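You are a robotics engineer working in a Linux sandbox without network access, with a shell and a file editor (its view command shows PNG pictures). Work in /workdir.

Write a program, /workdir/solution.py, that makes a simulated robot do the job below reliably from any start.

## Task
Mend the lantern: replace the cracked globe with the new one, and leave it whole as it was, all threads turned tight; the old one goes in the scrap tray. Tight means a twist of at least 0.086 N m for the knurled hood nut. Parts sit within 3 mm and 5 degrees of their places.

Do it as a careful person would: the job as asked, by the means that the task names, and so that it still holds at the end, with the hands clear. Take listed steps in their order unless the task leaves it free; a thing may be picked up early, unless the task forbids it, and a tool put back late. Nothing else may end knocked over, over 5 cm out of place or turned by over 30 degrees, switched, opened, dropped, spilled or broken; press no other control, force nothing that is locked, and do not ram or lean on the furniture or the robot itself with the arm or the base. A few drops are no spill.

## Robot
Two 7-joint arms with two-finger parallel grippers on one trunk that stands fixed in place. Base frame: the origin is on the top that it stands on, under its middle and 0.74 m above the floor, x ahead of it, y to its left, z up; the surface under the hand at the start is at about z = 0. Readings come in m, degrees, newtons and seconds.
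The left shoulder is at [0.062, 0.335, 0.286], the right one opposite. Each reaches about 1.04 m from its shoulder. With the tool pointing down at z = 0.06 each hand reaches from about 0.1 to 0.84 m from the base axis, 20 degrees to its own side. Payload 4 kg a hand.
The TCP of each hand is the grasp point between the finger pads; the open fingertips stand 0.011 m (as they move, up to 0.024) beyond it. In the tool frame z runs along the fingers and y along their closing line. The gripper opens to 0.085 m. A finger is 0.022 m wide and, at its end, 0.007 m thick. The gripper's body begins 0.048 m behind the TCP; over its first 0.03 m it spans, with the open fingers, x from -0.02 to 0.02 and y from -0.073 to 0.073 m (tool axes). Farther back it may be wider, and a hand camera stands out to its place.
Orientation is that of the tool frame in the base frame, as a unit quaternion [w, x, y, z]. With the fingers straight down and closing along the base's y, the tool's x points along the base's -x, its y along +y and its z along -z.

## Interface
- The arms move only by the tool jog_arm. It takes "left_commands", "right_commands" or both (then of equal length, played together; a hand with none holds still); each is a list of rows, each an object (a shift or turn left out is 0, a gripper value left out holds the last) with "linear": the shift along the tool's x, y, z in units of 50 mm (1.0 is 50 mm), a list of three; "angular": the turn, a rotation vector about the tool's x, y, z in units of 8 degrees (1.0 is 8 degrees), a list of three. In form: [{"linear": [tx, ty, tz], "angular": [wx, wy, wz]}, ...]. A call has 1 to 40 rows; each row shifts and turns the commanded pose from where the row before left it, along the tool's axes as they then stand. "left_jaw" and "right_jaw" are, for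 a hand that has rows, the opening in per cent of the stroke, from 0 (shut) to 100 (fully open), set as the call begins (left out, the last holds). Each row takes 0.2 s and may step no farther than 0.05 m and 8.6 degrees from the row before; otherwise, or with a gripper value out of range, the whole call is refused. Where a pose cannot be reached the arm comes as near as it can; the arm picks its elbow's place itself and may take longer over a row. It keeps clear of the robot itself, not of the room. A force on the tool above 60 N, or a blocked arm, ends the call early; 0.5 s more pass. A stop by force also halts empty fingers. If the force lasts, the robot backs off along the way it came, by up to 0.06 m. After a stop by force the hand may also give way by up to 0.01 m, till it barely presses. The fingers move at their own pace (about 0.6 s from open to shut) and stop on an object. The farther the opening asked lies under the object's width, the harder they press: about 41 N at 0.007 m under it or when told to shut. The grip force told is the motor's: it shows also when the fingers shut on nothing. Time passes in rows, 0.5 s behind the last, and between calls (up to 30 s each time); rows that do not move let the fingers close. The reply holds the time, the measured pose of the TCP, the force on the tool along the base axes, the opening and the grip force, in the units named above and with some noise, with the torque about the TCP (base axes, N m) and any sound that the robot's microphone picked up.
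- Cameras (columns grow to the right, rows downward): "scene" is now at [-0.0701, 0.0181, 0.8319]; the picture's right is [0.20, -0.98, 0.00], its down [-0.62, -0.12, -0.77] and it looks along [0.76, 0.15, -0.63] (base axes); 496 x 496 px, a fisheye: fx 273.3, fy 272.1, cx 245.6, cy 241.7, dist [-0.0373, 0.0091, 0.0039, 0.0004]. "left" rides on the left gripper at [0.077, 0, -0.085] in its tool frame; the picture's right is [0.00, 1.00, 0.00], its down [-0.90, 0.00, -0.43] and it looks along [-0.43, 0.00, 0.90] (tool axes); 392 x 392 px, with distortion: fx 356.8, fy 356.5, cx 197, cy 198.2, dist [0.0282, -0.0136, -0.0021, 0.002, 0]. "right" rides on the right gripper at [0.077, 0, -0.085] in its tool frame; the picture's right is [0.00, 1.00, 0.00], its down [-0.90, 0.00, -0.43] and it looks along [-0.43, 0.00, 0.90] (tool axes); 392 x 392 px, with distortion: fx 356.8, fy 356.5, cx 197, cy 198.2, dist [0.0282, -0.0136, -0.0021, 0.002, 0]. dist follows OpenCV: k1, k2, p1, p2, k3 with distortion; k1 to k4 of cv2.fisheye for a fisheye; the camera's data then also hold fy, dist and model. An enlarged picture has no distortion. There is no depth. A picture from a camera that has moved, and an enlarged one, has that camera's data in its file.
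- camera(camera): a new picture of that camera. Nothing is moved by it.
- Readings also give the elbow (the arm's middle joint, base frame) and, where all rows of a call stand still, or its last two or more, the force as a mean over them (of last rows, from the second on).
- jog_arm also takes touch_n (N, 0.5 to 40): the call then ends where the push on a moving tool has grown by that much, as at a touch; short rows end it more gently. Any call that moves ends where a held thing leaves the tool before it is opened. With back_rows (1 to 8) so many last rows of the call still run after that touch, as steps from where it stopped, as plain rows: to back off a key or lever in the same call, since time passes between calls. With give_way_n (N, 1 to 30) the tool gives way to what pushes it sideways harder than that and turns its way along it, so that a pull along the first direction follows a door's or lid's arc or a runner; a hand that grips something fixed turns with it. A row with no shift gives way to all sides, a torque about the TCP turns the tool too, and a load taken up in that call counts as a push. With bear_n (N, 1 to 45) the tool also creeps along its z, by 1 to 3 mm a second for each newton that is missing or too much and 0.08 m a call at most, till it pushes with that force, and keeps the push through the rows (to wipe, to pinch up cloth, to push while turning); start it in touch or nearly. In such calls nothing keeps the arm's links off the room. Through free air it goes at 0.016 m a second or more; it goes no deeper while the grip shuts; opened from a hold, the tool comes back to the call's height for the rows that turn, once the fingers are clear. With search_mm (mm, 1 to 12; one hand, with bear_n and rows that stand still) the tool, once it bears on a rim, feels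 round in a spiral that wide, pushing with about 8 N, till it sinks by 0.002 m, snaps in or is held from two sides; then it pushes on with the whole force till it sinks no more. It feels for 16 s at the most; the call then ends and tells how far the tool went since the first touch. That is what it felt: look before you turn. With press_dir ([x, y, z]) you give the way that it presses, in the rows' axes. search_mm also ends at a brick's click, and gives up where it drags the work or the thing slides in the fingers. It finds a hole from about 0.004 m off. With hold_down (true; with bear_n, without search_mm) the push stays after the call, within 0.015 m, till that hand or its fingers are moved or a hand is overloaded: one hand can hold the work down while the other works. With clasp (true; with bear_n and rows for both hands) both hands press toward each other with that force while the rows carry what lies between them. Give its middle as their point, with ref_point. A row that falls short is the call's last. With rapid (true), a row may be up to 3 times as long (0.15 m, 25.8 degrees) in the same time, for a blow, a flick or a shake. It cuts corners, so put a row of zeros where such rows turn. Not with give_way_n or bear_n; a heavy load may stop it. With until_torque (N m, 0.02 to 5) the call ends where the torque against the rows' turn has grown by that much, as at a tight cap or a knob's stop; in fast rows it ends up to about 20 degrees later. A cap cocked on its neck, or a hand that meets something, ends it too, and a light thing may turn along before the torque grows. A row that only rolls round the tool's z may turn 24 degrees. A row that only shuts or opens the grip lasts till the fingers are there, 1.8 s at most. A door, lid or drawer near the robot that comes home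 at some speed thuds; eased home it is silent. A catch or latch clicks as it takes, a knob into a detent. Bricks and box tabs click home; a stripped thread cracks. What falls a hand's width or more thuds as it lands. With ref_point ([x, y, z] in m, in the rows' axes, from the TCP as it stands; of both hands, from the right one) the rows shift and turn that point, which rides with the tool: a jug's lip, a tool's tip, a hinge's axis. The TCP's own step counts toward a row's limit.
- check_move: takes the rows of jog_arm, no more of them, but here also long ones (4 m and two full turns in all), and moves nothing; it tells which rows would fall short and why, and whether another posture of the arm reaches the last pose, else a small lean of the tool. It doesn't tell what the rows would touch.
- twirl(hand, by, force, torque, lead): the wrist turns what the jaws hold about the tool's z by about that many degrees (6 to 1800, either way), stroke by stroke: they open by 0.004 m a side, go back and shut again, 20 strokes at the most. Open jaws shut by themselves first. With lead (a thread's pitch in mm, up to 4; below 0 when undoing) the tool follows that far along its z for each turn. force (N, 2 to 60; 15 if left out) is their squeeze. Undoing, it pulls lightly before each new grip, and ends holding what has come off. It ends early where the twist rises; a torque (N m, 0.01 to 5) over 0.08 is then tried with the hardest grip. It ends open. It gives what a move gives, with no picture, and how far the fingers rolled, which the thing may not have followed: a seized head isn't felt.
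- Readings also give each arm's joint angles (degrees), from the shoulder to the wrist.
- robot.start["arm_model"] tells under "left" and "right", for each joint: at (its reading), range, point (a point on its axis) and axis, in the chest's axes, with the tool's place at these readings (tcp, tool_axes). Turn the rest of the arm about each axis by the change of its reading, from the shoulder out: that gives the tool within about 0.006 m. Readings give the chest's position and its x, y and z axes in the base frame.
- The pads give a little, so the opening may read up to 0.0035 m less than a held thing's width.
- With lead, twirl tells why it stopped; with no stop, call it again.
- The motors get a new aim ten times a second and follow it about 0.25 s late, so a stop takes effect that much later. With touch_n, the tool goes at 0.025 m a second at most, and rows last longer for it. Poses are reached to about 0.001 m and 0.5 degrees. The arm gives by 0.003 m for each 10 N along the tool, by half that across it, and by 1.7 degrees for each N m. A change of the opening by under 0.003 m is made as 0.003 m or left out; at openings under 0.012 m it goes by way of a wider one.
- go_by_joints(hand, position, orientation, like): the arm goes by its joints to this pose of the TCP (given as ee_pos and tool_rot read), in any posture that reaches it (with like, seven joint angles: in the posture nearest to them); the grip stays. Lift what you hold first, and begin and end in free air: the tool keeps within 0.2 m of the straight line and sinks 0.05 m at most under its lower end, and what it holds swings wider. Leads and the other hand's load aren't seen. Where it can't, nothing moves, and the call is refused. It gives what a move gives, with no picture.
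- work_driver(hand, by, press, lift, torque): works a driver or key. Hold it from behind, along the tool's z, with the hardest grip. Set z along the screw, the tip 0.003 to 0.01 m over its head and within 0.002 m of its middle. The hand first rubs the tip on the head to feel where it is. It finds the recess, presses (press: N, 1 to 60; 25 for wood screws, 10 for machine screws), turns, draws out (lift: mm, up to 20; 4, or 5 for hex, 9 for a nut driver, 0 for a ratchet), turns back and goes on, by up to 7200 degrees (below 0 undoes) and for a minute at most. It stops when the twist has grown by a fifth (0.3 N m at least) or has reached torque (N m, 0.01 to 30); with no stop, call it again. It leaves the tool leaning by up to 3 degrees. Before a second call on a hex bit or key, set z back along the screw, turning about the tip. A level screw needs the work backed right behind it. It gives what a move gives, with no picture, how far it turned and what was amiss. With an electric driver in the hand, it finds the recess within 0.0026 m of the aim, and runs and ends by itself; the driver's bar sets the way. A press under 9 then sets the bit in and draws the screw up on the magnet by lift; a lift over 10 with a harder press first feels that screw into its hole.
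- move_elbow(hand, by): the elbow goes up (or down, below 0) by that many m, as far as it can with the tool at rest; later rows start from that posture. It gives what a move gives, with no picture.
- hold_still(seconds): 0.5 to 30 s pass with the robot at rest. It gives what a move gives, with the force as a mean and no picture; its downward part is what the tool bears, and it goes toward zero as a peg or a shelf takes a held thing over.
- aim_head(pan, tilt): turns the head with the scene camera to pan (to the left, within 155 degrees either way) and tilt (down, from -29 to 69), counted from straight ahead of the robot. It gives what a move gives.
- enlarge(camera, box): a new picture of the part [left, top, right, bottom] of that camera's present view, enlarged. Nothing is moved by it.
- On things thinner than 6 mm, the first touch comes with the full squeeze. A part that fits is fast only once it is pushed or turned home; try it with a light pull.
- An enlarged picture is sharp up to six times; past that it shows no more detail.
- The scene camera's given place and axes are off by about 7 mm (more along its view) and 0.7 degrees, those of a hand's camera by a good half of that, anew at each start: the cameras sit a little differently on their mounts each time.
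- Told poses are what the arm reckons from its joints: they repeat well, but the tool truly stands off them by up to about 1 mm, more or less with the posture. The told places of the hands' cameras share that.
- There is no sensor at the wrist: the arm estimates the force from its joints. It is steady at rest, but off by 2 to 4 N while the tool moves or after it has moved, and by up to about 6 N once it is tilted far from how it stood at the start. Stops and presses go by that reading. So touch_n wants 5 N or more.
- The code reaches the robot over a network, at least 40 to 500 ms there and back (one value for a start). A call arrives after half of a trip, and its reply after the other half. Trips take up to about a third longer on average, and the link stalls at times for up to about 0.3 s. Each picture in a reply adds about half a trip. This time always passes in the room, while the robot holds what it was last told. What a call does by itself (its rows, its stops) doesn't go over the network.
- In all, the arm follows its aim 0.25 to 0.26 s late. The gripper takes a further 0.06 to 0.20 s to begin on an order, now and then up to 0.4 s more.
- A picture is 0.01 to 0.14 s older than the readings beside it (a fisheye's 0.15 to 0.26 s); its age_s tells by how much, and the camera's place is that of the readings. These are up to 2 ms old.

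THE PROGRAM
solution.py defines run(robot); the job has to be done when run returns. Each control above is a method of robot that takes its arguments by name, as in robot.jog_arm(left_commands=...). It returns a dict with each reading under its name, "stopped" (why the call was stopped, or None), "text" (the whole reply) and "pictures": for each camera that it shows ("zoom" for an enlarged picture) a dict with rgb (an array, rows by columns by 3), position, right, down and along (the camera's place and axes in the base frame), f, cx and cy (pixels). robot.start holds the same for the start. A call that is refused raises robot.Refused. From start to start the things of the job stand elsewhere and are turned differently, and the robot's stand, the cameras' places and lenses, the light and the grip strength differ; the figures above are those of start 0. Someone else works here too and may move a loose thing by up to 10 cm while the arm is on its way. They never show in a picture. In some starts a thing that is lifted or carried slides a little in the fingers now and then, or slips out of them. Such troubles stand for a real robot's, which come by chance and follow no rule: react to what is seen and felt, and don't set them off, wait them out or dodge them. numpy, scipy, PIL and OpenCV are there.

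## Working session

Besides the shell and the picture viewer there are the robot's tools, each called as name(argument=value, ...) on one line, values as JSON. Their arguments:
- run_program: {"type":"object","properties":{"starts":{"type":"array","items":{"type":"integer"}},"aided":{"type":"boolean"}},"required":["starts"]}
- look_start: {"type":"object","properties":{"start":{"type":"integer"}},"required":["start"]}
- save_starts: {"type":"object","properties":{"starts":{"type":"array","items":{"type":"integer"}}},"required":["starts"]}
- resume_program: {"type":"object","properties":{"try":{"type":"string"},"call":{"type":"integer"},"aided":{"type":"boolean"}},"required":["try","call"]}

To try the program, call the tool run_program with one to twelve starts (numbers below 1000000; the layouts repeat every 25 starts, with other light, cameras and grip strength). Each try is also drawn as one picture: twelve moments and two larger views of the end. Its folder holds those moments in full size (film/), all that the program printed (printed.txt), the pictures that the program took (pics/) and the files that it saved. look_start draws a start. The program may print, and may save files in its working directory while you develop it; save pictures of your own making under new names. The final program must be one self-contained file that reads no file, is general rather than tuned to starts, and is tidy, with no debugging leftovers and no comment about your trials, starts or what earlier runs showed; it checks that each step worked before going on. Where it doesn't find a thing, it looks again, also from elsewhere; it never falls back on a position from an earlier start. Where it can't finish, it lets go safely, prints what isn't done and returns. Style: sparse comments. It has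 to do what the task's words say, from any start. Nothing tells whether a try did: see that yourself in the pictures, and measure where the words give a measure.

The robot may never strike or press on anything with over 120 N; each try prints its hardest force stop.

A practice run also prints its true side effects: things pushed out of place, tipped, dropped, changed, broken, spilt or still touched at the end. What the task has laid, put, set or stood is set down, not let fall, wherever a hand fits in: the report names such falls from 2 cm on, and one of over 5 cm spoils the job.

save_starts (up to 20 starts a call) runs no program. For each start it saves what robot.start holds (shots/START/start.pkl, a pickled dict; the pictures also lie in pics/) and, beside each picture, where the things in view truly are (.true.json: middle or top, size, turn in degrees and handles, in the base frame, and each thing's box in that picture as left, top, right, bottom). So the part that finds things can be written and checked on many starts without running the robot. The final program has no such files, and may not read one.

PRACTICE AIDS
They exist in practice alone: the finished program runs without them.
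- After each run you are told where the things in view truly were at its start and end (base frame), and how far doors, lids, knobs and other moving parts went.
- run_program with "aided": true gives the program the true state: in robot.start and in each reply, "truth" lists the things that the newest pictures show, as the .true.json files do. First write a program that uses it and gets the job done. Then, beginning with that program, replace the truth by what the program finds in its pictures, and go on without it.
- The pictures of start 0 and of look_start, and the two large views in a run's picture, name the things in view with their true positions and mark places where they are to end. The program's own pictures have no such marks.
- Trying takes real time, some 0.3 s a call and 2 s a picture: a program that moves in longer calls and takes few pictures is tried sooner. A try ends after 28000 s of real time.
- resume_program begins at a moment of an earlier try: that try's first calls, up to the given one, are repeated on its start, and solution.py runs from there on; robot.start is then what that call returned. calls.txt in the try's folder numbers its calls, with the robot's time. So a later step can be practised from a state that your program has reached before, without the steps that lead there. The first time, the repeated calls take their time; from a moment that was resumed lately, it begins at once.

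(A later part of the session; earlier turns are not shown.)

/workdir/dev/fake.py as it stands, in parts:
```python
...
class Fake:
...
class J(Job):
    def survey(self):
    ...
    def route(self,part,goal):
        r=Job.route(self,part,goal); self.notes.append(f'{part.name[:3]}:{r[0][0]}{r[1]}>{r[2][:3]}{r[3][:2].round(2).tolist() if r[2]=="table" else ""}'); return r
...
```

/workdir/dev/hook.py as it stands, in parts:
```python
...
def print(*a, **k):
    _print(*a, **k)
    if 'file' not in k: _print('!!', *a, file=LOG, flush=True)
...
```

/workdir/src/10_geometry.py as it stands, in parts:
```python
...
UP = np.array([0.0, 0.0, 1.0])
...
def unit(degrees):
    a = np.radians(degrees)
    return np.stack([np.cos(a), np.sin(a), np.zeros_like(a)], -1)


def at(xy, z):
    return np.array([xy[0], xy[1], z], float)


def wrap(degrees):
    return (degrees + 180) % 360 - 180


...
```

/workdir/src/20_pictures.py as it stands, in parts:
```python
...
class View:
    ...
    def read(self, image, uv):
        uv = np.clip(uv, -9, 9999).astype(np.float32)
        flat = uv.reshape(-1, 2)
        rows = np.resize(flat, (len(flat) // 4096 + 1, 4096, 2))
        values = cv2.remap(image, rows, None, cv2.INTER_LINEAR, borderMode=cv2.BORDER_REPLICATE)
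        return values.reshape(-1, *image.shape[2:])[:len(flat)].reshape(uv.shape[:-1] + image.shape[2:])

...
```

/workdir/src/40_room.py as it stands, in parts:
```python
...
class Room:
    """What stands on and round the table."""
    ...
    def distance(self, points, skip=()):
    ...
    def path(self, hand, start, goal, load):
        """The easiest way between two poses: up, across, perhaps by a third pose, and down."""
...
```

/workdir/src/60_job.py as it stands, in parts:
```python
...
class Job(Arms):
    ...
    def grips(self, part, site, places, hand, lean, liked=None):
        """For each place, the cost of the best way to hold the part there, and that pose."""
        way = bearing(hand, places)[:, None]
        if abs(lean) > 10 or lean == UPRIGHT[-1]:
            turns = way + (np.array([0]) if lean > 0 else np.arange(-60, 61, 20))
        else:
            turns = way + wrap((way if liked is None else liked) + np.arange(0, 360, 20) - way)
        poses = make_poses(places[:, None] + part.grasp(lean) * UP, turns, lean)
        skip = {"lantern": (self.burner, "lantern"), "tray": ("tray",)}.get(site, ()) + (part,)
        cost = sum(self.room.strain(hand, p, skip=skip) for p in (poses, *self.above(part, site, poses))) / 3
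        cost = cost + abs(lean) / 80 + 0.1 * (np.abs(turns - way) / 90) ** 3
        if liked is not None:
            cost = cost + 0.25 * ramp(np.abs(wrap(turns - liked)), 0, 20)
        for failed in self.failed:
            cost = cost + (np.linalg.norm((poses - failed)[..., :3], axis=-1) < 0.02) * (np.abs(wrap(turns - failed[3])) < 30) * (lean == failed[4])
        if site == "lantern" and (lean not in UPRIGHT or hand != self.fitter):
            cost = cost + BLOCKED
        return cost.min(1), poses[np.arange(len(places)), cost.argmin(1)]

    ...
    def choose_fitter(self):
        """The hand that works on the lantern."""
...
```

```bash
cd /workdir && cat src/10_geometry.py src/20_pictures.py src/30_survey.py src/35_rings.py src/37_parts.py
```

```text
"""Mends the lantern: takes it apart, scraps the cracked globe and builds it up again round the new one."""
import itertools

import cv2
import numpy as np
from scipy.optimize import least_squares
from scipy.spatial.transform import Rotation

UP = np.array([0.0, 0.0, 1.0])
SIDE = {"left": 1, "right": -1}


class Trouble(Exception):
    """A step that cannot be finished."""


def unit(degrees):
    a = np.radians(degrees)
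    return np.stack([np.cos(a), np.sin(a), np.zeros_like(a)], -1)


def at(xy, z):
    return np.array([xy[0], xy[1], z], float)


def wrap(degrees):
    return (degrees + 180) % 360 - 180


def grid(half, step):
    s = np.arange(-half, half + step / 2, step)
    return np.array([(x, y, 0.0) for x in s for y in s])


def circle(radius, z, n=8):
    return radius * unit(np.arange(n) * 360 / n) + z * UP


# ---------------------------------------------------------------- pictures

class View:
    """A picture with its camera."""

    def __init__(self, pic, error=np.zeros(6)):
        self.pic = pic
        self.remount(error)
        self.focal = np.array([pic["f"], pic.get("fy", pic["f"])])
        self.centre = np.array([pic["cx"], pic["cy"]])
        self.log = np.log(cv2.GaussianBlur(np.asarray(pic["rgb"], np.float32), (0, 0), 0.7) + 12)
        self.size = self.log.shape[1::-1]

    def remount(self, error):
        """Corrects the told camera by a shift (mm) and a turn (degrees) in its own axes."""
        axes = np.array([self.pic[name] for name in ("right", "down", "along")], float)
        self.eye = self.pic["position"] + 0.001 * error[:3] @ axes
        self.axes = Rotation.from_rotvec(error[3:], degrees=True).as_matrix() @ axes
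        return self

    def pixels(self, points):
        c = (points - self.eye) @ self.axes.T
        k = self.pic.get("dist")
        if self.pic.get("model") == "fisheye":
            r = np.hypot(c[..., 0], c[..., 1]) + 1e-9
            t = np.arctan2(r, c[..., 2])
            uv = c[..., :2] * (t * np.polyval([*k[3::-1], 1], t * t) / r)[..., None]
        else:
            uv = c[..., :2] / np.maximum(c[..., 2:], 1e-4)
            if k is not None:
                u, v = uv[..., 0], uv[..., 1]
                r2 = np.minimum(u * u + v * v, 1.0)
                gain = 1 + r2 * (k[0] + r2 * (k[1] + r2 * k[4])) + 2 * (k[2] * v + k[3] * u).clip(-0.1, 0.1)
                uv = np.stack([u * gain + k[3] * r2, v * gain + k[2] * r2], -1)
        return uv * self.focal + self.centre

    def inside(self, uv, border=1):
        return np.all((uv >= border) & (uv <= np.array(self.size) - 1 - border), -1)

    def read(self, image, uv):
        uv = np.clip(uv, -9, 9999).astype(np.float32)
        flat = uv.reshape(-1, 2)
        rows = np.resize(flat, (len(flat) // 4096 + 1, 4096, 2))
        values = cv2.remap(image, rows, None, cv2.INTER_LINEAR, borderMode=cv2.BORDER_REPLICATE)
        return values.reshape(-1, *image.shape[2:])[:len(flat)].reshape(uv.shape[:-1] + image.shape[2:])

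    def sample(self, image, points):
        return self.read(image, self.pixels(points))


def blueness(log):
    return log[..., 2] - (log[..., 0] + log[..., 1]) / 2


def redness(log):
    return log[..., 0] - log[..., 1]


def brassiness(log):
    """Yellow, or white where it glints."""
    return np.maximum(log[..., 1] - log[..., 2], -darkness(log) / 2)


def darkness(log):
    return -log.mean(-1)


def sootiness(log):
    """Brown, or white where it glints."""
    return np.maximum(-blueness(log), -darkness(log) / 3)


def contrast(log):
    return np.linalg.norm(log, axis=-1)


def ramp(x, low, high):
    return np.clip((x - low) / (high - low), 0, 1).astype(np.float32)


# ---------------------------------------------------------------- the room, from the head camera

TABLE_SIZE = np.array([1.30, 0.85])
TRAY_SIZE, TRAY_FLOOR = np.array([0.15, 0.12]), 0.004
FEET = np.array([[0.062, 0.335, 0], [0.062, -0.335, 0], [0, 0, 0]])


class Frame:
    """A place on the table with a direction."""

    def __init__(self, middle, angle):
        self.middle, self.angle = at(middle, 0), angle
        self.axes = np.array([unit(angle), unit(angle + 90), UP])

    def local(self, points):
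        return (points - self.middle) @ self.axes.T

    def world(self, points):
        return np.asarray(points) @ self.axes + self.middle

    def within(self, points, size):
        """How far inside a rectangle of that size the points lie."""
        return (size / 2 - np.abs(self.local(points)[..., :2])).min(-1)


def best_rectangle(value, allowed, around, reach, size, band, step, angles):
    """The rectangle that has most of value(points) just within its edge and least just outside."""
    s = np.arange(-reach, reach, step)
    plane = np.stack([*np.meshgrid(s, s), np.zeros((len(s), len(s)))], -1)
    boxes = [tuple(int(side / step / 2) * 2 + 1 for side in size + grow) for grow in (-2 * band, 0, 2 * band)]
    areas = np.diff([np.prod(box) for box in boxes])
    best = (-np.inf, None)
    for angle in angles:
        points = Frame(around, angle).world(plane)
        image = value(points)
        sums = [cv2.boxFilter(image, -1, box, normalize=False, borderType=cv2.BORDER_REPLICATE) for box in boxes]
        score = (sums[1] - sums[0]) / areas[0] - (sums[2] - sums[1]) / areas[1] - ~allowed(points, angle)
        i = np.unravel_index(score.argmax(), score.shape)
        if score[i] > best[0]:
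            best = (score[i], Frame(points[i], angle))
    return best


def best_pattern(view, pattern, places, angles):
    """Where a pattern of (image, weight, points) fits best."""
    best = (-np.inf, None)
    for angle in angles if len(places) else ():
        turn = Frame((0, 0), angle)
        anchors = places - turn.world(pattern[0][2].mean(0)) * [1, 1, 0]
        score = sum(weight * view.sample(image, anchors[:, None] + turn.world(points)).mean(1)
                    for image, weight, points in pattern)
        if score.max() > best[0]:
            best = (score.max(), Frame(anchors[score.argmax()], angle))
    return best


def table_tint(view):
    """The picture's colours as measured against the table top in front of the robot."""
    return view.log - np.median(view.sample(view.log, grid(0.16, 0.01) + [0.2, 0, 0]), 0).astype(np.float32)


def off_table(tint):
    return ramp(np.hypot(blueness(tint), 0.5 * redness(tint)), 0.02, 0.08)


def find_table(view):
    tint = table_tint(view)
    top = 1 - ramp(np.abs(blueness(tint)) + 0.15 * darkness(tint), -0.05, 0.2)

    def value(points):
        return view.sample(top, points)

    def carries_robot(middles, angle):
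        turn = Frame((0, 0), angle)
        return np.all([turn.within(foot - middles, TABLE_SIZE) > 0.01 for foot in FEET], 0)

    _, rough = best_rectangle(value, carries_robot, (0.3, 0), 1.1, TABLE_SIZE, 0.09, 0.015, range(0, 180, 3))
    return best_rectangle(value, carries_robot, rough.middle, 0.75, TABLE_SIZE, 0.03, 0.005,
                          rough.angle + np.arange(-4, 5))


def table_places(table, step, border=0.0):
    u, v = (np.arange(border - side / 2, side / 2 - border, step) for side in TABLE_SIZE)
    return table.world(np.stack([*np.meshgrid(u, v), np.zeros((len(v), len(u)))], -1).reshape(-1, 3))


def on_page(points):
    """From across and up the leaflet's sloping page to the leaflet's frame."""
    u, v = np.asarray(points, float)[:, :2].T
    return np.stack([u, 0.5 * v - 0.0965, 0.866 * v], -1)


def colour_maps(view):
    tint = table_tint(view)
    red = ramp(redness(tint), 0.25, 0.5)
    return red, ramp(darkness(tint), 0.45, 0.9) * (1 - red), ramp(blueness(tint), 0.02, 0.08) * ramp(darkness(tint), 0.5, 0.2)


def find_leaflet(view, table):
    red, dark, paper = colour_maps(view)
    disc = [0.125, 0.066, 0]
    margin = list(itertools.product((-0.203, -0.095, 0.04, 0.203), (0.008, 0.06, 0.1, 0.2, 0.295)))
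    beyond = [(u, -0.01) for u in np.linspace(-0.2, 0.2, 9)] + list(itertools.product((-0.222, 0.222), (0.01, 0.04)))
    pattern = [(red, 1, on_page(circle(0.026, 0) + disc)), (dark, 1, on_page(circle(0.048, 0) + disc)),
               (red, 1, on_page([(-0.028, 0.108), (0.154, 0.234), (-0.16, 0.022)])),
               (dark, 1, on_page([(-0.03, 0.024), (-0.155, 0.163)])),
               (paper, 2, on_page(margin)), (paper, -2, on_page(beyond))]
    places = table_places(table, 0.005)
    places = places[view.sample(red, places + 0.057 * UP) > 0.3]
    score, leaflet = best_pattern(view, pattern, places, range(0, 360, 2))
    return score / 6, leaflet


def find_lantern(view, table):
    red, dark, _ = colour_maps(view)
    tint = table_tint(view)
    green = ramp(-redness(tint), 0.04, 0.1) * ramp(darkness(tint), 0.2, 0.4)
    front = unit(np.linspace(-50, 50, 5))
    pattern = [(red, 2, circle(0.034, 0.147, 12)), (red, -1, circle(0.056, 0.143, 12)),
               (dark, 1, 0.053 * front + 0.007 * UP), (green, 1, 0.046 * front + 0.035 * UP)]
    places = table_places(table, 0.004)
    places = places[view.sample(red, places + 0.147 * UP) > 0.1]
    score, lantern = best_pattern(view, pattern, places, range(90, 271, 15))
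    return score / 4, lantern


def find_tray(view, table):
    tint = table_tint(view)
    steel = ramp(blueness(tint), 0.03, 0.1) * ramp(darkness(tint), -0.2, 0.2)

    def value(points):
        return view.sample(steel, points + 0.02 * UP)

    def free(middles, angle):
        apart = np.linalg.norm(middles[..., None, :] - FEET, axis=-1).min(-1) > 0.11
        return apart & (table.within(middles, TABLE_SIZE) > 0.04)

    return best_rectangle(value, free, table.middle, 0.8, TRAY_SIZE, 0.025, 0.005, range(0, 180, 6))


# ---------------------------------------------------------------- round things, by their edges

NEAR, FAR, ALL = (-75, 75), (95, 265), (0, 352)


class Ring:
    """A level circular edge; across it, going inward, the channel changes by at least step."""

    def __init__(self, radius, height, channel, step, arc=ALL, count=40):
        self.radius, self.height, self.channel, self.step = radius, height, channel, step
        self.angles = np.linspace(*arc, count)

    def spokes(self, view, places):
        toward = view.eye - places
        return unit(np.degrees(np.arctan2(toward[..., 1:2], toward[..., 0:1])) + self.angles)

    def strength(self, inner, outer):
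        return self.channel((inner - outer) / self.step)


def ring_scores(view, rings, places, width):
    """How well the rings show if their thing stands at each of the places."""
    scores = []
    for chunk in np.array_split(places, len(places) // 4000 + 1):
        found = []
        for ring in rings:
            spokes = ring.spokes(view, chunk)
            middles = (chunk + ring.height * UP)[:, None]
            inner, outer = (view.pixels(middles + (ring.radius + d) * spokes) for d in (-width, width))
            strength = ring.strength(view.read(view.log, inner), view.read(view.log, outer))
            found.append(np.tanh(strength / 2) * view.inside(outer))
        scores.append(np.hstack(found).mean(1))
    return np.concatenate(scores)


def trace(view, rings, place, tilt, reach):
    """The edges nearest the rings: their points on the thing, the pixels found, the normals and weights."""
    rows = []
    for ring in rings:
        spokes = ring.spokes(view, place)
        own = ring.radius * spokes + ring.height * UP
        uv, along, out = (view.pixels(place + tilt.apply(own + d)) for d in (0, 1e-4 * np.cross(UP, spokes), 1e-4 * spokes))
        normal = (along - uv)[:, ::-1] * [1, -1]
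        normal *= (np.sign((normal * (out - uv)).sum(1)) / np.linalg.norm(normal, axis=1))[:, None]
        scale = np.linalg.norm(along - uv, axis=1).mean() / 1e-4
        span = max(2.0, reach * scale)
        offsets = np.arange(-span, span + 0.01, 0.25)
        line = uv[:, None] + offsets[:, None] * normal[:, None]
        blur = np.clip(0.0005 * scale, 1.0, 2.0) * normal[:, None]
        strength = ring.strength(view.read(view.log, line - blur), view.read(view.log, line + blur))
        peak = (strength * (1 - 0.3 * (offsets / span) ** 2)).argmax(1)
        best = strength[np.arange(len(uv)), peak]
        weight = ramp(best, 0.25, 1) * (peak > 0) * (peak < len(offsets) - 1) * view.inside(uv, 3)
        rows.append((own, line[np.arange(len(uv)), peak], normal / scale, weight))
    return [np.concatenate(column) for column in zip(*rows)]


def edge_gaps(view, edges, place, tilt):
    own, found, normal, _ = edges
    return ((view.pixels(place + tilt.apply(own)) - found) * normal).sum(1)


def fit_rings(view, rings, place, free="xy"):
    """Refines a thing's place; gives it with the thing's axis and the share of its edges that are seen."""
    count = {"xy": 2, "xyz": 3, "pose": 5}[free]
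    guess = np.zeros(count)

    def pose(x):
        x = np.r_[x, np.zeros(5 - count)]
        return place + 0.001 * x[:3], Rotation.from_rotvec([x[3], x[4], 0], degrees=True)

    for reach in (0.002, 0.0012, 0.0008):
        edges = trace(view, rings, *pose(guess), reach)
        guess = least_squares(lambda x: np.r_[edges[3] * edge_gaps(view, edges, *pose(x)) * 1000, 0.02 * x],
                              guess, loss="cauchy", f_scale=0.25, max_nfev=20).x
    found, tilt = pose(guess)
    close = max(0.0005, 0.7 * np.linalg.norm(found - view.eye) / view.focal[0])
    return found, tilt.apply(UP), np.mean(edges[3] * (np.abs(edge_gaps(view, edges, found, tilt)) < close))


def find_rings(view, rings, places, width=0.0012, free="xy", tries=3):
    """The best of the fits that begin at the likeliest places."""
    scores = ring_scores(view, rings, places, width)
    fits = []
    for _ in range(tries):
        place = places[scores.argmax()]
        scores[np.linalg.norm(places - place, axis=1) < 0.006] = -1
        fits.append(fit_rings(view, rings, place, free))
    return max(fits, key=lambda fit: fit[2])


def calibrate(views, rings, place):
    """The thing's place and the camera's error on its mount, from views all round the thing."""
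    level = Rotation.identity()
    places = [find_rings(view, rings, place + grid(0.012, 0.002), 0.002, tries=1)[0] for view in views]
    guess = np.r_[np.mean(places, 0)[:2] * 1000, np.zeros(6)]
    for reach in (0.0025, 0.0012, 0.0008):
        edges = [trace(view, rings, p, level, reach) for view, p in zip(views, places)]

        def misfit(x):
            gaps = [e[3] * edge_gaps(view.remount(x[2:]), e, at(x / 1000, 0), level) for view, e in zip(views, edges)]
            return np.r_[np.concatenate(gaps) * 1000, x[2:] * np.repeat([0.1, 1.0], 3)]

        guess = least_squares(misfit, guess, loss="soft_l1", f_scale=0.2).x
        spread = np.percentile(np.abs(misfit(guess)), 80) / 1000
        places = [at(guess / 1000, 0)] * len(views)
    return places[0], guess[2:], spread


def raised(rings, by):
    return [Ring(r.radius, r.height + by, r.channel, r.step, r.angles[[0, -1]], len(r.angles)) for r in rings]


BASE = [Ring(0.0562, 0.005, darkness, 0.4, (-80, 80))]
BRIM = [Ring(0.042, 0.003, redness, 0.25, (-80, 80), 20), Ring(0.042, 0.0042, redness, 0.25, FAR, 20)]
HOOD = BRIM + [Ring(0.0038, 0.0264, darkness, 0.25, count=14)]
NUT = [Ring(0.0125, 0.0135, brassiness, 0.12, FAR, 20), Ring(0.0032, 0.0136, darkness, 0.2, count=16),
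       Ring(0.012, 0.0, brassiness, 0.12, (-60, 60), 10)]
GUARD = [Ring(0.0305, 0.0682, contrast, 0.12), Ring(0.0192, 0.0682, contrast, 0.12, count=30)]
GLASS = [Ring(0.0247, 0.0637, blueness, 0.025), Ring(0.0216, 0.0635, blueness, -0.015)]
SOOTY = [Ring(0.0243, 0.0641, sootiness, 0.1), Ring(0.0219, 0.0641, sootiness, -0.08)]
ROD_TOP, NUT_STARTS, PITCH = 0.177, 0.1745, 1.0


class Part:
    """A round part: its size, its height in the lantern, and how high and how wide the fingers take it."""

    def __init__(self, name, rings, radius, height, seat, grasp, width, shut, leans=(0,)):
        self.name, self.rings, self.radius, self.height, self.seat = name, rings, radius, height, seat
        self.upright_grasp, self.width, self.shut, self.leans = grasp, width, shut, leans
        self.opening = min(0.085, width + 0.035)
        self.site, self.place, self.turned, self.astray = "lantern", None, 0.0, False

    def grasp(self, lean):
        return self.upright_grasp if abs(lean) < 12 else self.height - 0.018
```

```bash
cd /workdir && cat dev/fake.py; cat dev/hook.py; nproc
```

```text
"""Kinematic stand-in for the robot, with the vision replaced by the truth: tests the planning only."""
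import sys, pickle, glob, time, re, traceback
sys.path.insert(0,'/workdir/dev'); import geo
exec(''.join(open(f).read() for f in sorted(glob.glob('/workdir/src/*.py'))))
np.set_printoptions(suppress=True, linewidth=170, precision=3)
SURV={}
for f in sorted(glob.glob('/workdir/runs/*/survey.pkl')): SURV[int(re.search(r'start(\d+)',f).group(1))%25]=f
class Fake:
    class Refused(Exception): pass
    def __init__(s,i):
        s.start=geo.start(i); s.r=dict(s.start); s.r['stopped']=None; s.t=0; s.rows=0; s.caddy=None; s.near=9
    def set(s,h,p,R):
        s.r=dict(s.r); s.r[h+'_ee_pos']=list(p); s.r[h+'_tool_rot']=list(np.roll(Rotation.from_matrix(R).as_quat(),1))
    def go_by_joints(s,hand,position,orientation,like):
        s.set(hand,position,Rotation.from_quat(np.roll(orientation,-1)).as_matrix()); s.t+=6; return s.r
    def jog_arm(s,**k):
        h='left' if 'left_commands' in k else 'right'; p,R=tool_frame(s.r,h)
        rows=k[h+'_commands']; assert 1<=len(rows)<=40
        for row in rows:
            l=np.array(row.get('linear',[0,0,0]))*0.05; a=np.array(row.get('angular',[0,0,0]))*8
            assert np.linalg.norm(l)<=0.05, l
            assert np.linalg.norm(a)<=8.6 or (np.linalg.norm(a[:2])+np.linalg.norm(l)==0 and abs(a[2])<=24), a
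            p=p+R@l; R=R@Rotation.from_rotvec(a,degrees=True).as_matrix()
            if s.caddy is not None:
                pose=np.r_[p,np.degrees([np.arctan2(R[0,1],-R[1,1]),np.arctan2(R[2,0],-R[2,2])])]; m,r,_=arm_shape(h,pose)
                s.near=min(s.near,(np.hypot(np.maximum(np.linalg.norm(m[:,:2]-s.caddy[:2],axis=1)-0.06,0),np.maximum(m[:,2]-0.1,0))-r).min())
            s.t+=max(0.2,np.linalg.norm(l)/0.025*('touch_n' in k))
        s.t+=0.8; s.set(h,p,R); return s.r
    def __getattr__(s,n): return lambda **k: s.r
class J(Job):
    def survey(self):
        i=self.i; tr=dict(geo.truth(i))
        for hand in SIDE: self.posture(hand, PARKED)
        view=None
        if i in SURV:
            d=pickle.load(open(SURV[i],'rb')); view=View([p for p in d['pics'] if p.get('model')=='fisheye'][0]); tr.update(d['truth']); table=find_table(view)[1]
        C={1:(.209,.513),11:(.259,.563),13:(.259,.563),16:(.31,.613),18:(.309,.613),8:(1.11,.04),22:(1.06,.04)}
        if i in C: self.robot.caddy=np.array(C[i])
        F=tr['lantern leaflet'] if 'lantern leaflet' in tr else None
        leaflet=Frame(F['centre'],F['yaw']) if F else Frame((0.7,0.5),-90)
        if view is None: table=Frame((0.35,0),90)
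        T=tr.get('scrap tray',dict(centre=(0.3,-0.3),yaw=0))
        self.burner.site,self.burner.place='table',at(tr['lantern hood']['centre'],0)
        self.new.site,self.new.place='table',at(tr['new globe']['centre'],0)
        tray=Frame(T['centre'],T['yaw'])
        if view is not None: tray=find_tray(view,table)[1]; leaflet=find_leaflet(view,table)[1]
        self.room=Room(table,leaflet,tray,self.burner,self.parts); self.view=view
        if view is not None: self.room.note_clutter(view)
        self.notes.append(f'clutter {len(self.room.clutter)} L{self.burner.place[:2]} N{self.new.place[:2]} T{self.room.tray.middle[:2]}\n   ')
    def locate_tray(self): pass
    def inspect(self,part): return True
    def check_scrap(self): self.use(None)
    def see(self,rings,place,spread,free='xy'): return at(place,0.168) if rings is NUT and place[2]>0.1 else place
    def see_held(self): return self.pose()[:3]-self.load.grasp(self.grip_lean)*UP,0.0
    def holds(self,part): return True
    def calibrate_camera(self):
        self.choose_fitter(); self.use(self.fitter); pose=self.lookout(); self.travel(pose); low,high=self.stroke(self.hand,pose[:3])
        for turn in ((low+high)/2,high,low): self.travel(make_poses(pose,turn,0))
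        self.mounts[self.hand]=np.zeros(6)
    def tighten(self): self.notes.append('stroke %d'%np.diff(self.stroke(self.hand))[0]); return True
    def route(self,part,goal):
        r=Job.route(self,part,goal); self.notes.append(f'{part.name[:3]}:{r[0][0]}{r[1]}>{r[2][:3]}{r[3][:2].round(2).tolist() if r[2]=="table" else ""}'); return r
if __name__=='__main__':
    for i in map(int,sys.argv[1:]):
        rob=Fake(i); j=J(rob); j.i=i; j.notes=[]; t0=time.process_time()
        try: j.mend()
        except Exception as e: j.notes.append('FAIL '+(repr(e) if isinstance(e,Trouble) else traceback.format_exc()))
        print(i,'' if i in SURV else '(guess)','t %.0f cpu %.0f caddy %.3f'%(rob.t,time.process_time()-t0,rob.near),' '.join(j.notes),flush=True)


# ================= development logging (not part of the solution)
import pickle, traceback, time as _time
LOG = open('log.txt', 'w'); SHOTS = []; TRUTH = {}
KEY = {'lantern burner': 'B', 'new globe': 'N', 'globe guard': 'G', 'lantern hood': 'H', 'knurled hood nut': 'K', 'cracked globe': 'O', 'scrap tray': 'T', 'lantern leaflet': 'F'}
def _f(x, n=4):
    if isinstance(x, Part): return x.name
    if isinstance(x, np.ndarray) and x.size < 8: return str(np.round(x, n).tolist())
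    if isinstance(x, (float, np.floating)): return str(round(float(x), n))
    if isinstance(x, (list, tuple)):
        if len(x) and isinstance(x[0], Ring): return next((k for k in ('BASE', 'HOOD', 'NUT', 'GUARD', 'GLASS', 'SOOTY', 'ROD') if globals().get(k) is x), 'rings')
        return '(' + ', '.join(_f(y, n) for y in x[:8]) + ')'
    if isinstance(x, (str, int, bool, type(None), np.bool_, np.integer)): return str(x)
    return type(x).__name__
def log(*a): print(*a, file=LOG, flush=True)
def _watch(cls, name, before=False):
    fn = getattr(cls, name)
    def wrapped(self, *a, **k):
        if before: log('>>', name, _f(a))
        out = fn(self, *a, **k)
        if not before: log('  =', name, _f(a), '->', _f(out))
        return out
    setattr(cls, name, wrapped)
for n in ('bring', 'pick', 'put', 'search', 'back_off', 'unscrew', 'fasten', 'check_scrap', 'use'):
    if hasattr(Job, n): _watch(Job, n, True)
for n in ('see', 'see_held', 'route', 'feel', 'stroke', 'confirm', 'inspect', 'tighten', 'search_from_head', 'regrip_nut'):
    if hasattr(Job, n): _watch(Job, n)
_find = find_rings
def find_rings(view, rings, places, *a, **k):
    out = _find(view, rings, places, *a, **k)
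    log('   fit', _f(rings), _f(out[0]), 'share %.2f' % out[2])
    if SHOTS and SHOTS[-1]['pic'] is view.pic: SHOTS[-1].setdefault('fits', []).append((_f(rings), out[0], out[2], places.mean(0)))
    return out
_ft = find_tray
def find_tray(*a):
    out = _ft(*a); log('   TRAY %.2f' % out[0], _f(out[1].middle), out[1].angle); return out
_cal = calibrate
def calibrate(*a):
    out = _cal(*a); log('   CAL', _f(out)); return out
_do = Arms.do
def do(self, control, **k):
    if self.now['time'] > 1500: raise RuntimeError('dev time cap')
    reply = _do(self, control, **k); h = self.hand or 'left'; r = self.now
    if control not in ('camera', 'enlarge'):
        rows = k.get(h + '_commands')
        extra = {a: b for a, b in k.items() if not a.endswith('_commands') and a not in ('position', 'orientation', 'like')}
        tail = [l[:150] for l in reply['text'].split('\n') if any(w in l for w in ('sound', 'heard', 'reach', 'short', 'stroke', 'stopped', 'rolled'))]
        pose = self.pose() if self.hand else np.zeros(5)
        elbow = np.linalg.norm(arm_shape(h, pose)[0][-2] - r[h + '_elbow']) if self.hand else 0
        log('%.1f' % r['time'], control[:5], len(rows or []), _f(list(extra.items()), 2) if extra else '', _f(pose[:3]), _f(pose[3:], 1), 'F', r[h + '_ft_force'], 'Tz', r[h + '_ft_torque'][2],
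            'g', r[h + '_finger_gap'], r[h + '_grip_force'], 'j', [round(j) for j in r[h + '_joint angles']], 'el %.2f' % elbow, tail or '')
    else:
        pic = next(iter(reply['pictures'].values()))
        SHOTS.append(dict(pic=pic, cam=k['camera'], time=r['time'], truth=reply.get('truth'), mount=self.mounts.get(self.hand), pose=self.pose() if self.hand else None,
                          load=self.load and self.load.name, sites={p.name: p.site for p in self.parts}))
        log('  pic', len(SHOTS) - 1, k['camera'])
    ch = []
    for t in reply.get('truth') or []:
        if 'centre' in t and 'size' in t and t['name'] in KEY:
            v = (tuple(t['centre']), t.get('yaw'), t.get('tilt'))
            if TRUTH.get(t['name']) != v and control in ('camera', 'enlarge'): TRUTH[t['name']] = v; ch.append(f"{KEY[t['name']]}{list(v[0])} y{v[1]} t{v[2]}")
    if ch: log('   TRUE', '; '.join(ch))
    return reply
Arms.do = do
_print = print
def print(*a, **k):
    _print(*a, **k)
    if 'file' not in k: _print('!!', *a, file=LOG, flush=True)
_run = run
def run(robot):
    try: _run(robot)
    except Exception:
        log(traceback.format_exc()); print(traceback.format_exc()[-500:])
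    finally:
        pickle.dump(SHOTS, open('shots.pkl', 'wb'))
2
```

```bash
cd /workdir && python3 - <<'E'
p='src/60_job.py'
s=open(p).read()
old="""        for failed in self.failed:
            cost = cost + (np.linalg.norm((poses - failed)[..., :3], axis=-1) < 0.02) * (np.abs(wrap(turns - failed[3])) < 30) * (lean == failed[4])
"""
new="""        for failed in self.failed:
            same_place = np.linalg.norm((poses - failed)[..., :3], axis=-1) < 0.02
            cost = cost + (same_place & (np.abs(wrap(turns - failed[3])) < 30) & (lean == failed[4]))
"""
assert old in s
open(p,'w').write(s.replace(old,new))
E
(python3 dev/fake.py 0 1 2 3 4 5 6 7 8 9 10 11 12 > /tmp/f1.txt 2>&1 &) ; python3 dev/fake.py 13 14 15 16 17 18 19 20 21 22 23 24 > /tmp/f2.txt 2>&1; sleep 20; cat /tmp/f1.txt /tmp/f2.txt
```

```text
0  t 256 cpu 9 caddy 9.000 clutter 0 L[0.404 0.038] N[0.413 0.283] T[ 0.365 -0.28 ]
    nut:l0>tab[0.28, -0.08] hoo:l0>tab[0.22, 0.07] gua:l0>tab[0.55, 0.19] cra:l0>tra new:l0>lan gua:l0>lan hoo:l0>lan nut:l0>lan stroke 250
1  t 291 cpu 8 caddy 0.028 clutter 0 L[0.239 0.01 ] N[0.19  0.368] T[ 0.27 -0.37]
    nut:l0>tab[0.18, -0.15] hoo:l0>tab[0.33, 0.18] gua:l0>tab[0.51, 0.18] cra:l6>tra new:l-30>tab[0.3, -0.15] new:l0>lan gua:l0>lan hoo:l0>lan nut:l0>lan stroke 250
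2  t 256 cpu 7 caddy 9.000 clutter 1 L[0.417 0.054] N[ 0.254 -0.088] T[0.695 0.025]
    nut:l0>tab[0.43, -0.12] hoo:l0>tab[0.22, 0.09] gua:l0>tab[0.34, -0.24] cra:l6>tra new:l0>lan gua:l0>lan hoo:l0>lan nut:l0>lan stroke 250
3  t 257 cpu 9 caddy 9.000 clutter 6 L[0.469 0.013] N[0.616 0.099] T[ 0.165 -0.02 ]
    nut:l0>tab[0.63, -0.03] hoo:l0>tab[0.45, 0.21] gua:l0>tab[0.3, 0.15] cra:l0>tra new:l0>lan gua:l0>lan hoo:l0>lan nut:l0>lan stroke 250
4 (guess) t 258 cpu 4 caddy 9.000 clutter 0 L[0.308 0.053] N[0.313 0.228] T[ 0.36 -0.27]
    nut:r0>tab[0.16, 0.14] hoo:r0>tab[0.46, 0.23] gua:r0>tab[0.19, -0.07] cra:r0>tra new:r0>lan gua:r0>lan hoo:r0>lan nut:r0>lan stroke 250
5  t 256 cpu 8 caddy 9.000 clutter 0 L[0.674 0.128] N[ 0.657 -0.021] T[ 0.185 -0.005]
    nut:l0>tab[0.65, 0.3] hoo:l0>tab[0.47, 0.11] gua:l0>tab[0.5, 0.29] cra:l0>tra new:l0>lan gua:l0>lan hoo:l0>lan nut:l0>lan stroke 250
6  t 276 cpu 10 caddy 9.000 clutter 4 L[0.302 0.157] N[0.242 0.313] T[ 0.063 -0.16 ]
    nut:r0>tab[0.25, -0.01] hoo:r0>tab[0.12, 0.16] gua:r6>tab[0.46, 0.24] cra:r0>tab[0.18, 0.05] cra:r-15>tra new:r0>lan gua:r6>lan hoo:r0>lan nut:r0>lan stroke 250
7  t 284 cpu 9 caddy 9.000 clutter 1 L[ 0.558 -0.001] N[ 0.904 -0.097] T[ 0.185 -0.   ]
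    nut:l0>tab[0.68, 0.11] hoo:l0>tab[0.47, 0.17] gua:l0>tab[0.38, 0.02] cra:l0>tra new:l50>tab[0.62, 0.23] new:l0>lan gua:l0>lan hoo:l0>lan nut:l0>lan stroke 250
8  t 276 cpu 9 caddy 0.155 clutter 0 L[0.683 0.056] N[0.876 0.07 ] T[ 0.24 -0.01]
    nut:l0>tab[0.5, 0.06] hoo:l6>tab[0.74, 0.24] gua:l6>tab[0.56, 0.21] cra:l6>tra new:l35>tab[0.56, -0.06] new:l6>lan gua:l6>lan hoo:l6>lan nut:l0>lan stroke 250
9 (guess) t 258 cpu 5 caddy 9.000 clutter 0 L[0.361 0.134] N[0.305 0.274] T[ 0.36 -0.27]
    nut:r0>tab[0.19, 0.08] hoo:r0>tab[0.28, -0.04] gua:r0>tab[0.19, 0.2] cra:r0>tra new:r0>lan gua:r0>lan hoo:r0>lan nut:r0>lan stroke 250
10  t 283 cpu 9 caddy 9.000 clutter 0 L[0.503 0.06 ] N[0.892 0.014] T[ 0.185 -0.015]
    nut:l0>tab[0.65, 0.13] hoo:l0>tab[0.53, 0.25] gua:l0>tab[0.35, 0.19] cra:l0>tra new:l35>tab[0.71, 0.25] new:l0>lan gua:l0>lan hoo:l0>lan nut:l0>lan stroke 250
11  t 251 cpu 8 caddy 0.158 clutter 0 L[0.233 0.302] N[0.218 0.013] T[ 0.3  -0.32]
    nut:r0>tab[0.3, 0.14] hoo:r0>tab[0.15, 0.14] gua:r6>tab[0.42, 0.29] cra:r0>tra new:r0>lan gua:r6>lan hoo:r0>lan nut:r0>lan stroke 205
13  t 285 cpu 8 caddy 0.091 clutter 0 L[0.222 0.032] N[0.262 0.358] T[ 0.305 -0.31 ]
    nut:l0>tab[0.24, -0.13] hoo:l0>tab[0.3, 0.2] gua:l0>tab[0.12, -0.13] cra:l0>tra new:l-15>tab[0.45, 0.26] new:l0>lan gua:l0>lan hoo:l0>lan nut:l0>lan stroke 250
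14 (guess) t 259 cpu 4 caddy 9.000 clutter 0 L[0.243 0.055] N[0.259 0.307] T[ 0.31 -0.32]
    nut:r0>tab[0.34, 0.2] hoo:r0>tab[0.25, -0.13] gua:r0>tab[0.16, 0.2] cra:r0>tra new:r0>lan gua:r0>lan hoo:r0>lan nut:r0>lan stroke 250
15 (guess) t 261 cpu 5 caddy 9.000 clutter 0 L[0.332 0.287] N[0.236 0.055] T[ 0.3 -0.3]
    nut:l0>tab[0.4, 0.14] hoo:l0>tab[0.49, 0.38] gua:l0>tab[0.37, -0.01] cra:l0>tra new:l0>lan gua:l0>lan hoo:l0>lan nut:l0>lan stroke 250
16  t 261 cpu 8 caddy 0.148 clutter 0 L[0.177 0.166] N[0.336 0.355] T[ 0.36  -0.275]
    nut:l0>tab[0.3, 0.04] hoo:l0>tab[0.39, 0.19] gua:l0>tab[0.21, -0.08] cra:l0>tra new:l0>lan gua:l0>lan hoo:l0>lan nut:l0>lan stroke 250
17 (guess) t 258 cpu 4 caddy 9.000 clutter 0 L[0.243 0.06 ] N[0.296 0.26 ] T[ 0.36 -0.27]
    nut:r0>tab[0.34, -0.07] hoo:r0>tab[0.43, 0.23] gua:r0>tab[0.16, -0.1] cra:r0>tra new:r0>lan gua:r0>lan hoo:r0>lan nut:r0>lan stroke 250
18  t 258 cpu 8 caddy 0.158 clutter 0 L[0.29  0.238] N[0.405 0.36 ] T[ 0.36 -0.29]
    nut:l0>tab[0.24, 0.08] hoo:l0>tab[0.39, 0.08] gua:l0>tab[0.48, 0.23] cra:l0>tra new:l0>lan gua:l0>lan hoo:l0>lan nut:l0>lan stroke 250
trying again: no hand can bring the new globe to the lantern
trying again: no hand can bring the new globe to the lantern
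trying again: no hand can bring the new globe to the lantern
trying again: no hand can bring the new globe to the lantern
trying again: no hand can bring the new globe to the lantern
trying again: no hand can bring the new globe to the lantern
19 (guess) t 151 cpu 5 caddy 9.000 clutter 0 L[0.479 0.133] N[ 0.804 -0.046] T[ 0.23 -0.01]
    nut:l0>tab[0.58, 0.26] hoo:l0>tab[0.4, 0.32] gua:l0>tab[0.64, 0.05] cra:l0>tra FAIL Trouble('no hand can bring the new globe to the lantern')
20  t 258 cpu 8 caddy 9.000 clutter 2 L[ 0.521 -0.057] N[0.478 0.131] T[ 0.18 -0.01]
    nut:l0>tab[0.65, 0.04] hoo:l0>tab[0.65, 0.19] gua:l0>tab[0.38, 0.04] cra:l0>tra new:l0>lan gua:l0>lan hoo:l0>lan nut:l0>lan stroke 250
21  t 256 cpu 7 caddy 9.000 clutter 0 L[ 0.393 -0.091] N[0.067 0.133] T[0.715 0.01 ]
    nut:r0>tab[0.53, -0.19] hoo:r0>tab[0.23, 0.02] gua:r0>tab[0.38, -0.28] cra:r6>tra new:r0>lan gua:r0>lan hoo:r0>lan nut:r0>lan stroke 250
22  t 283 cpu 9 caddy 0.142 clutter 2 L[ 0.681 -0.123] N[ 0.858 -0.113] T[0.519 0.042]
    nut:r0>tab[0.68, -0.3] hoo:r0>tab[0.41, 0.22] gua:r6>tab[0.79, -0.33] cra:r0>tra new:r20>tab[0.29, 0.07] new:r0>lan gua:r6>lan hoo:r0>lan nut:r0>lan stroke 250
23  t 258 cpu 8 caddy 9.000 clutter 4 L[ 0.38 -0.13] N[ 0.182 -0.032] T[0.715 0.005]
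    nut:r0>tab[0.54, -0.19] hoo:r0>tab[0.44, -0.31] gua:r0>tab[0.62, -0.31] cra:r6>tra new:r0>lan gua:r0>lan hoo:r0>lan nut:r0>lan stroke 250
24 (guess) t 258 cpu 5 caddy 9.000 clutter 0 L[0.264 0.073] N[0.221 0.336] T[ 0.31 -0.32]
    nut:r0>tab[0.37, 0.2] hoo:r0>tab[0.19, -0.1] gua:r0>tab[0.13, 0.17] cra:r0>tra new:r0>lan gua:r0>lan hoo:r0>lan nut:r0>lan stroke 250
```

```bash
cd /workdir && cat > dev/t_near.py <<'E'
import sys
sys.path.insert(0,'/workdir/dev')
from fake import *
import fake
for i in map(int,sys.argv[1:]):
    for who in ('nut','hood','guard','new'):
        out=[]
        for d in ((0.075,0.085,0.1) if who=='nut' else (0.095,0.105,0.12) if who=='hood' else (0.09,0.1,0.12)):
            row=''
            for a in range(0,360,45):
                rob=Fake(i); j=J(rob); j.i=i; j.notes=[]
                if 'S' not in globals() or S[0]!=i:
                    j.survey(); S=(i,j.room.table,j.room.leaflet,j.room.tray,j.burner.place,j.new.place,j.room.clutter)
                j.burner.place,j.new.place,j.new.site=S[4],S[5],'table'
                j.room=Room(S[1],S[2],S[3],j.burner,j.parts); j.room.clutter=list(S[6])
                j.choose_fitter(); j.hand=j.fitter
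                j.old.site,j.old.place='tray',at(S[3].middle,0.004)
                order=['new','guard','hood','nut']
                for n in order:
                    p=getattr(j,n)
                    p.site='lantern' if order.index(n)<order.index(who) else 'lost'
                p=getattr(j,who); p.site,p.place='table',j.burner.place+d*unit(a)
                if j.room.distance((p.place+0.01*UP)[None],(p,j.burner,'lantern'))[0]<p.radius: row+='   --'; continue
                try:
                    r=Job.route(j,p,'lantern'); row+=' %4s'%(r[0][0]+str(r[1])+('' if r[2]=='lantern' else '*'))
                except Trouble: row+='    X'
            out.append(f'{d}:{row}')
        print(i,who,' | '.join(out),flush=True)
E
(timeout 500 python3 dev/t_near.py 6 22 > /tmp/n1.txt 2>&1 &); timeout 500 python3 dev/t_near.py 2 13 > /tmp/n2.txt 2>&1; sleep 15; cat /tmp/n1.txt /tmp/n2.txt
```

```text
6 nut 0.075:    X    X    X    X    X    X    X    X | 0.085:    X    X    X    X    X    X    X    X | 0.1: r-10* r-10*   r0 r-10* r-10* r-10* r-10* r-10*
6 hood 0.095:   r0   r0   r0   r0   r0  l0*   r0   r0 | 0.105:   r0   r0   r0   r0   r0   r0   r0   r0 | 0.12:   r0   r0   r0   r0   r0   r0   r0   r0
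6 guard 0.09:   r0   r0   r0   r0   r0   r0   r0   r0 | 0.1:   r0   r0   r0   r0   r0   r0   r0   r0 | 0.12:   r0   r0   r0   r0   r0   r0   r0   r0
6 new 0.09:   r0   r0   r0   r0   r0   r0   r0   r0 | 0.1:   r0   r0   r0   r0   r0   r0   r0   r0 | 0.12:   r0   r0   r0   r0   r0   r0   r0   r0
22 nut 0.075:    X    X    X    X    X    X    X    X | 0.085:    X    X    X    X    X    X    X    X | 0.1:    X    X r-10* r-10*    X    X r-10* r-10*
22 hood 0.095:    X    X   r0   r0   --    X   r0   r0 | 0.105:    X   r6   r0   r0   --    X   r0   r0 | 0.12:    X    X   r0   r0   --   --   r0   r0
22 guard 0.09:    X   r6   r0   r0   --   r0   r0   r0 | 0.1:    X   r6   r0   r0   --    X   r0   r0 | 0.12: r20* r20*   r0   r0   --    X   r0   r6
22 new 0.09:   r6   r6   r0   r0  l0*   r0   r0   r0 | 0.1:    X   r6   r0   r0   --    X   r0   r0 | 0.12: r20* r20*   r0   r0   --    X   r0   r6
2 nut 0.075:    X    X    X    X    X    X    X    X | 0.085:    X    X    X    X    X    X    X    X | 0.1: l-10* l-10* l-10* r-10* l-10* l-10* l-10* l-10*
2 hood 0.095:   l0   l0   l0   l0   l0   l0   l0   l0 | 0.105:   l0   l0   --   l0   l0   l0   l0   l0 | 0.12:   l0   l0   --   l0   l0   l0   l0   l0
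2 guard 0.09:   l0   l0   l0   l0   l0   l0   l0   l0 | 0.1:   l0   l0   l0   l0   l0   l0   l0   l0 | 0.12:   l0   l0   --   l0   l0   l0   l0   l0
2 new 0.09:   l0   l0   l0   l0   l0   l0   l0   l0 | 0.1:   l0   l0   l0   l0   l0   l0   l0   l0 | 0.12:   l0   l0   l0   l0   l0   l0   l0   l0
13 nut 0.075:    X    X    X    X    X    X    X    X | 0.085:    X    X    X    X    X    X    X    X | 0.1: l-10* l-10* l-10* r-10*    X l-10* l-10* l-10*
13 hood 0.095:   l0   l0   l0  r0*   --   l0   l0   l0 | 0.105:   l0   l0   l0   l0   --   l0   l0   l0 | 0.12:   l0   l0  r0*  r0*   --   l0   l0   l0
13 guard 0.09:   l0   l0   l0   l0   l0   l0   l0   l0 | 0.1:   l0   l0   l0   l0   l0   l0   l0   l0 | 0.12:   l0   l0   l0  r0*   --   l0   l0   l0
13 new 0.09:   l0   l0   l0   l0   l0   l0   l0   l0 | 0.1:   l0   l0   l0   l0   l0   l0   l0   l0 | 0.12:   l0   l0   l0  r0*   --   l0   l0   l0
```

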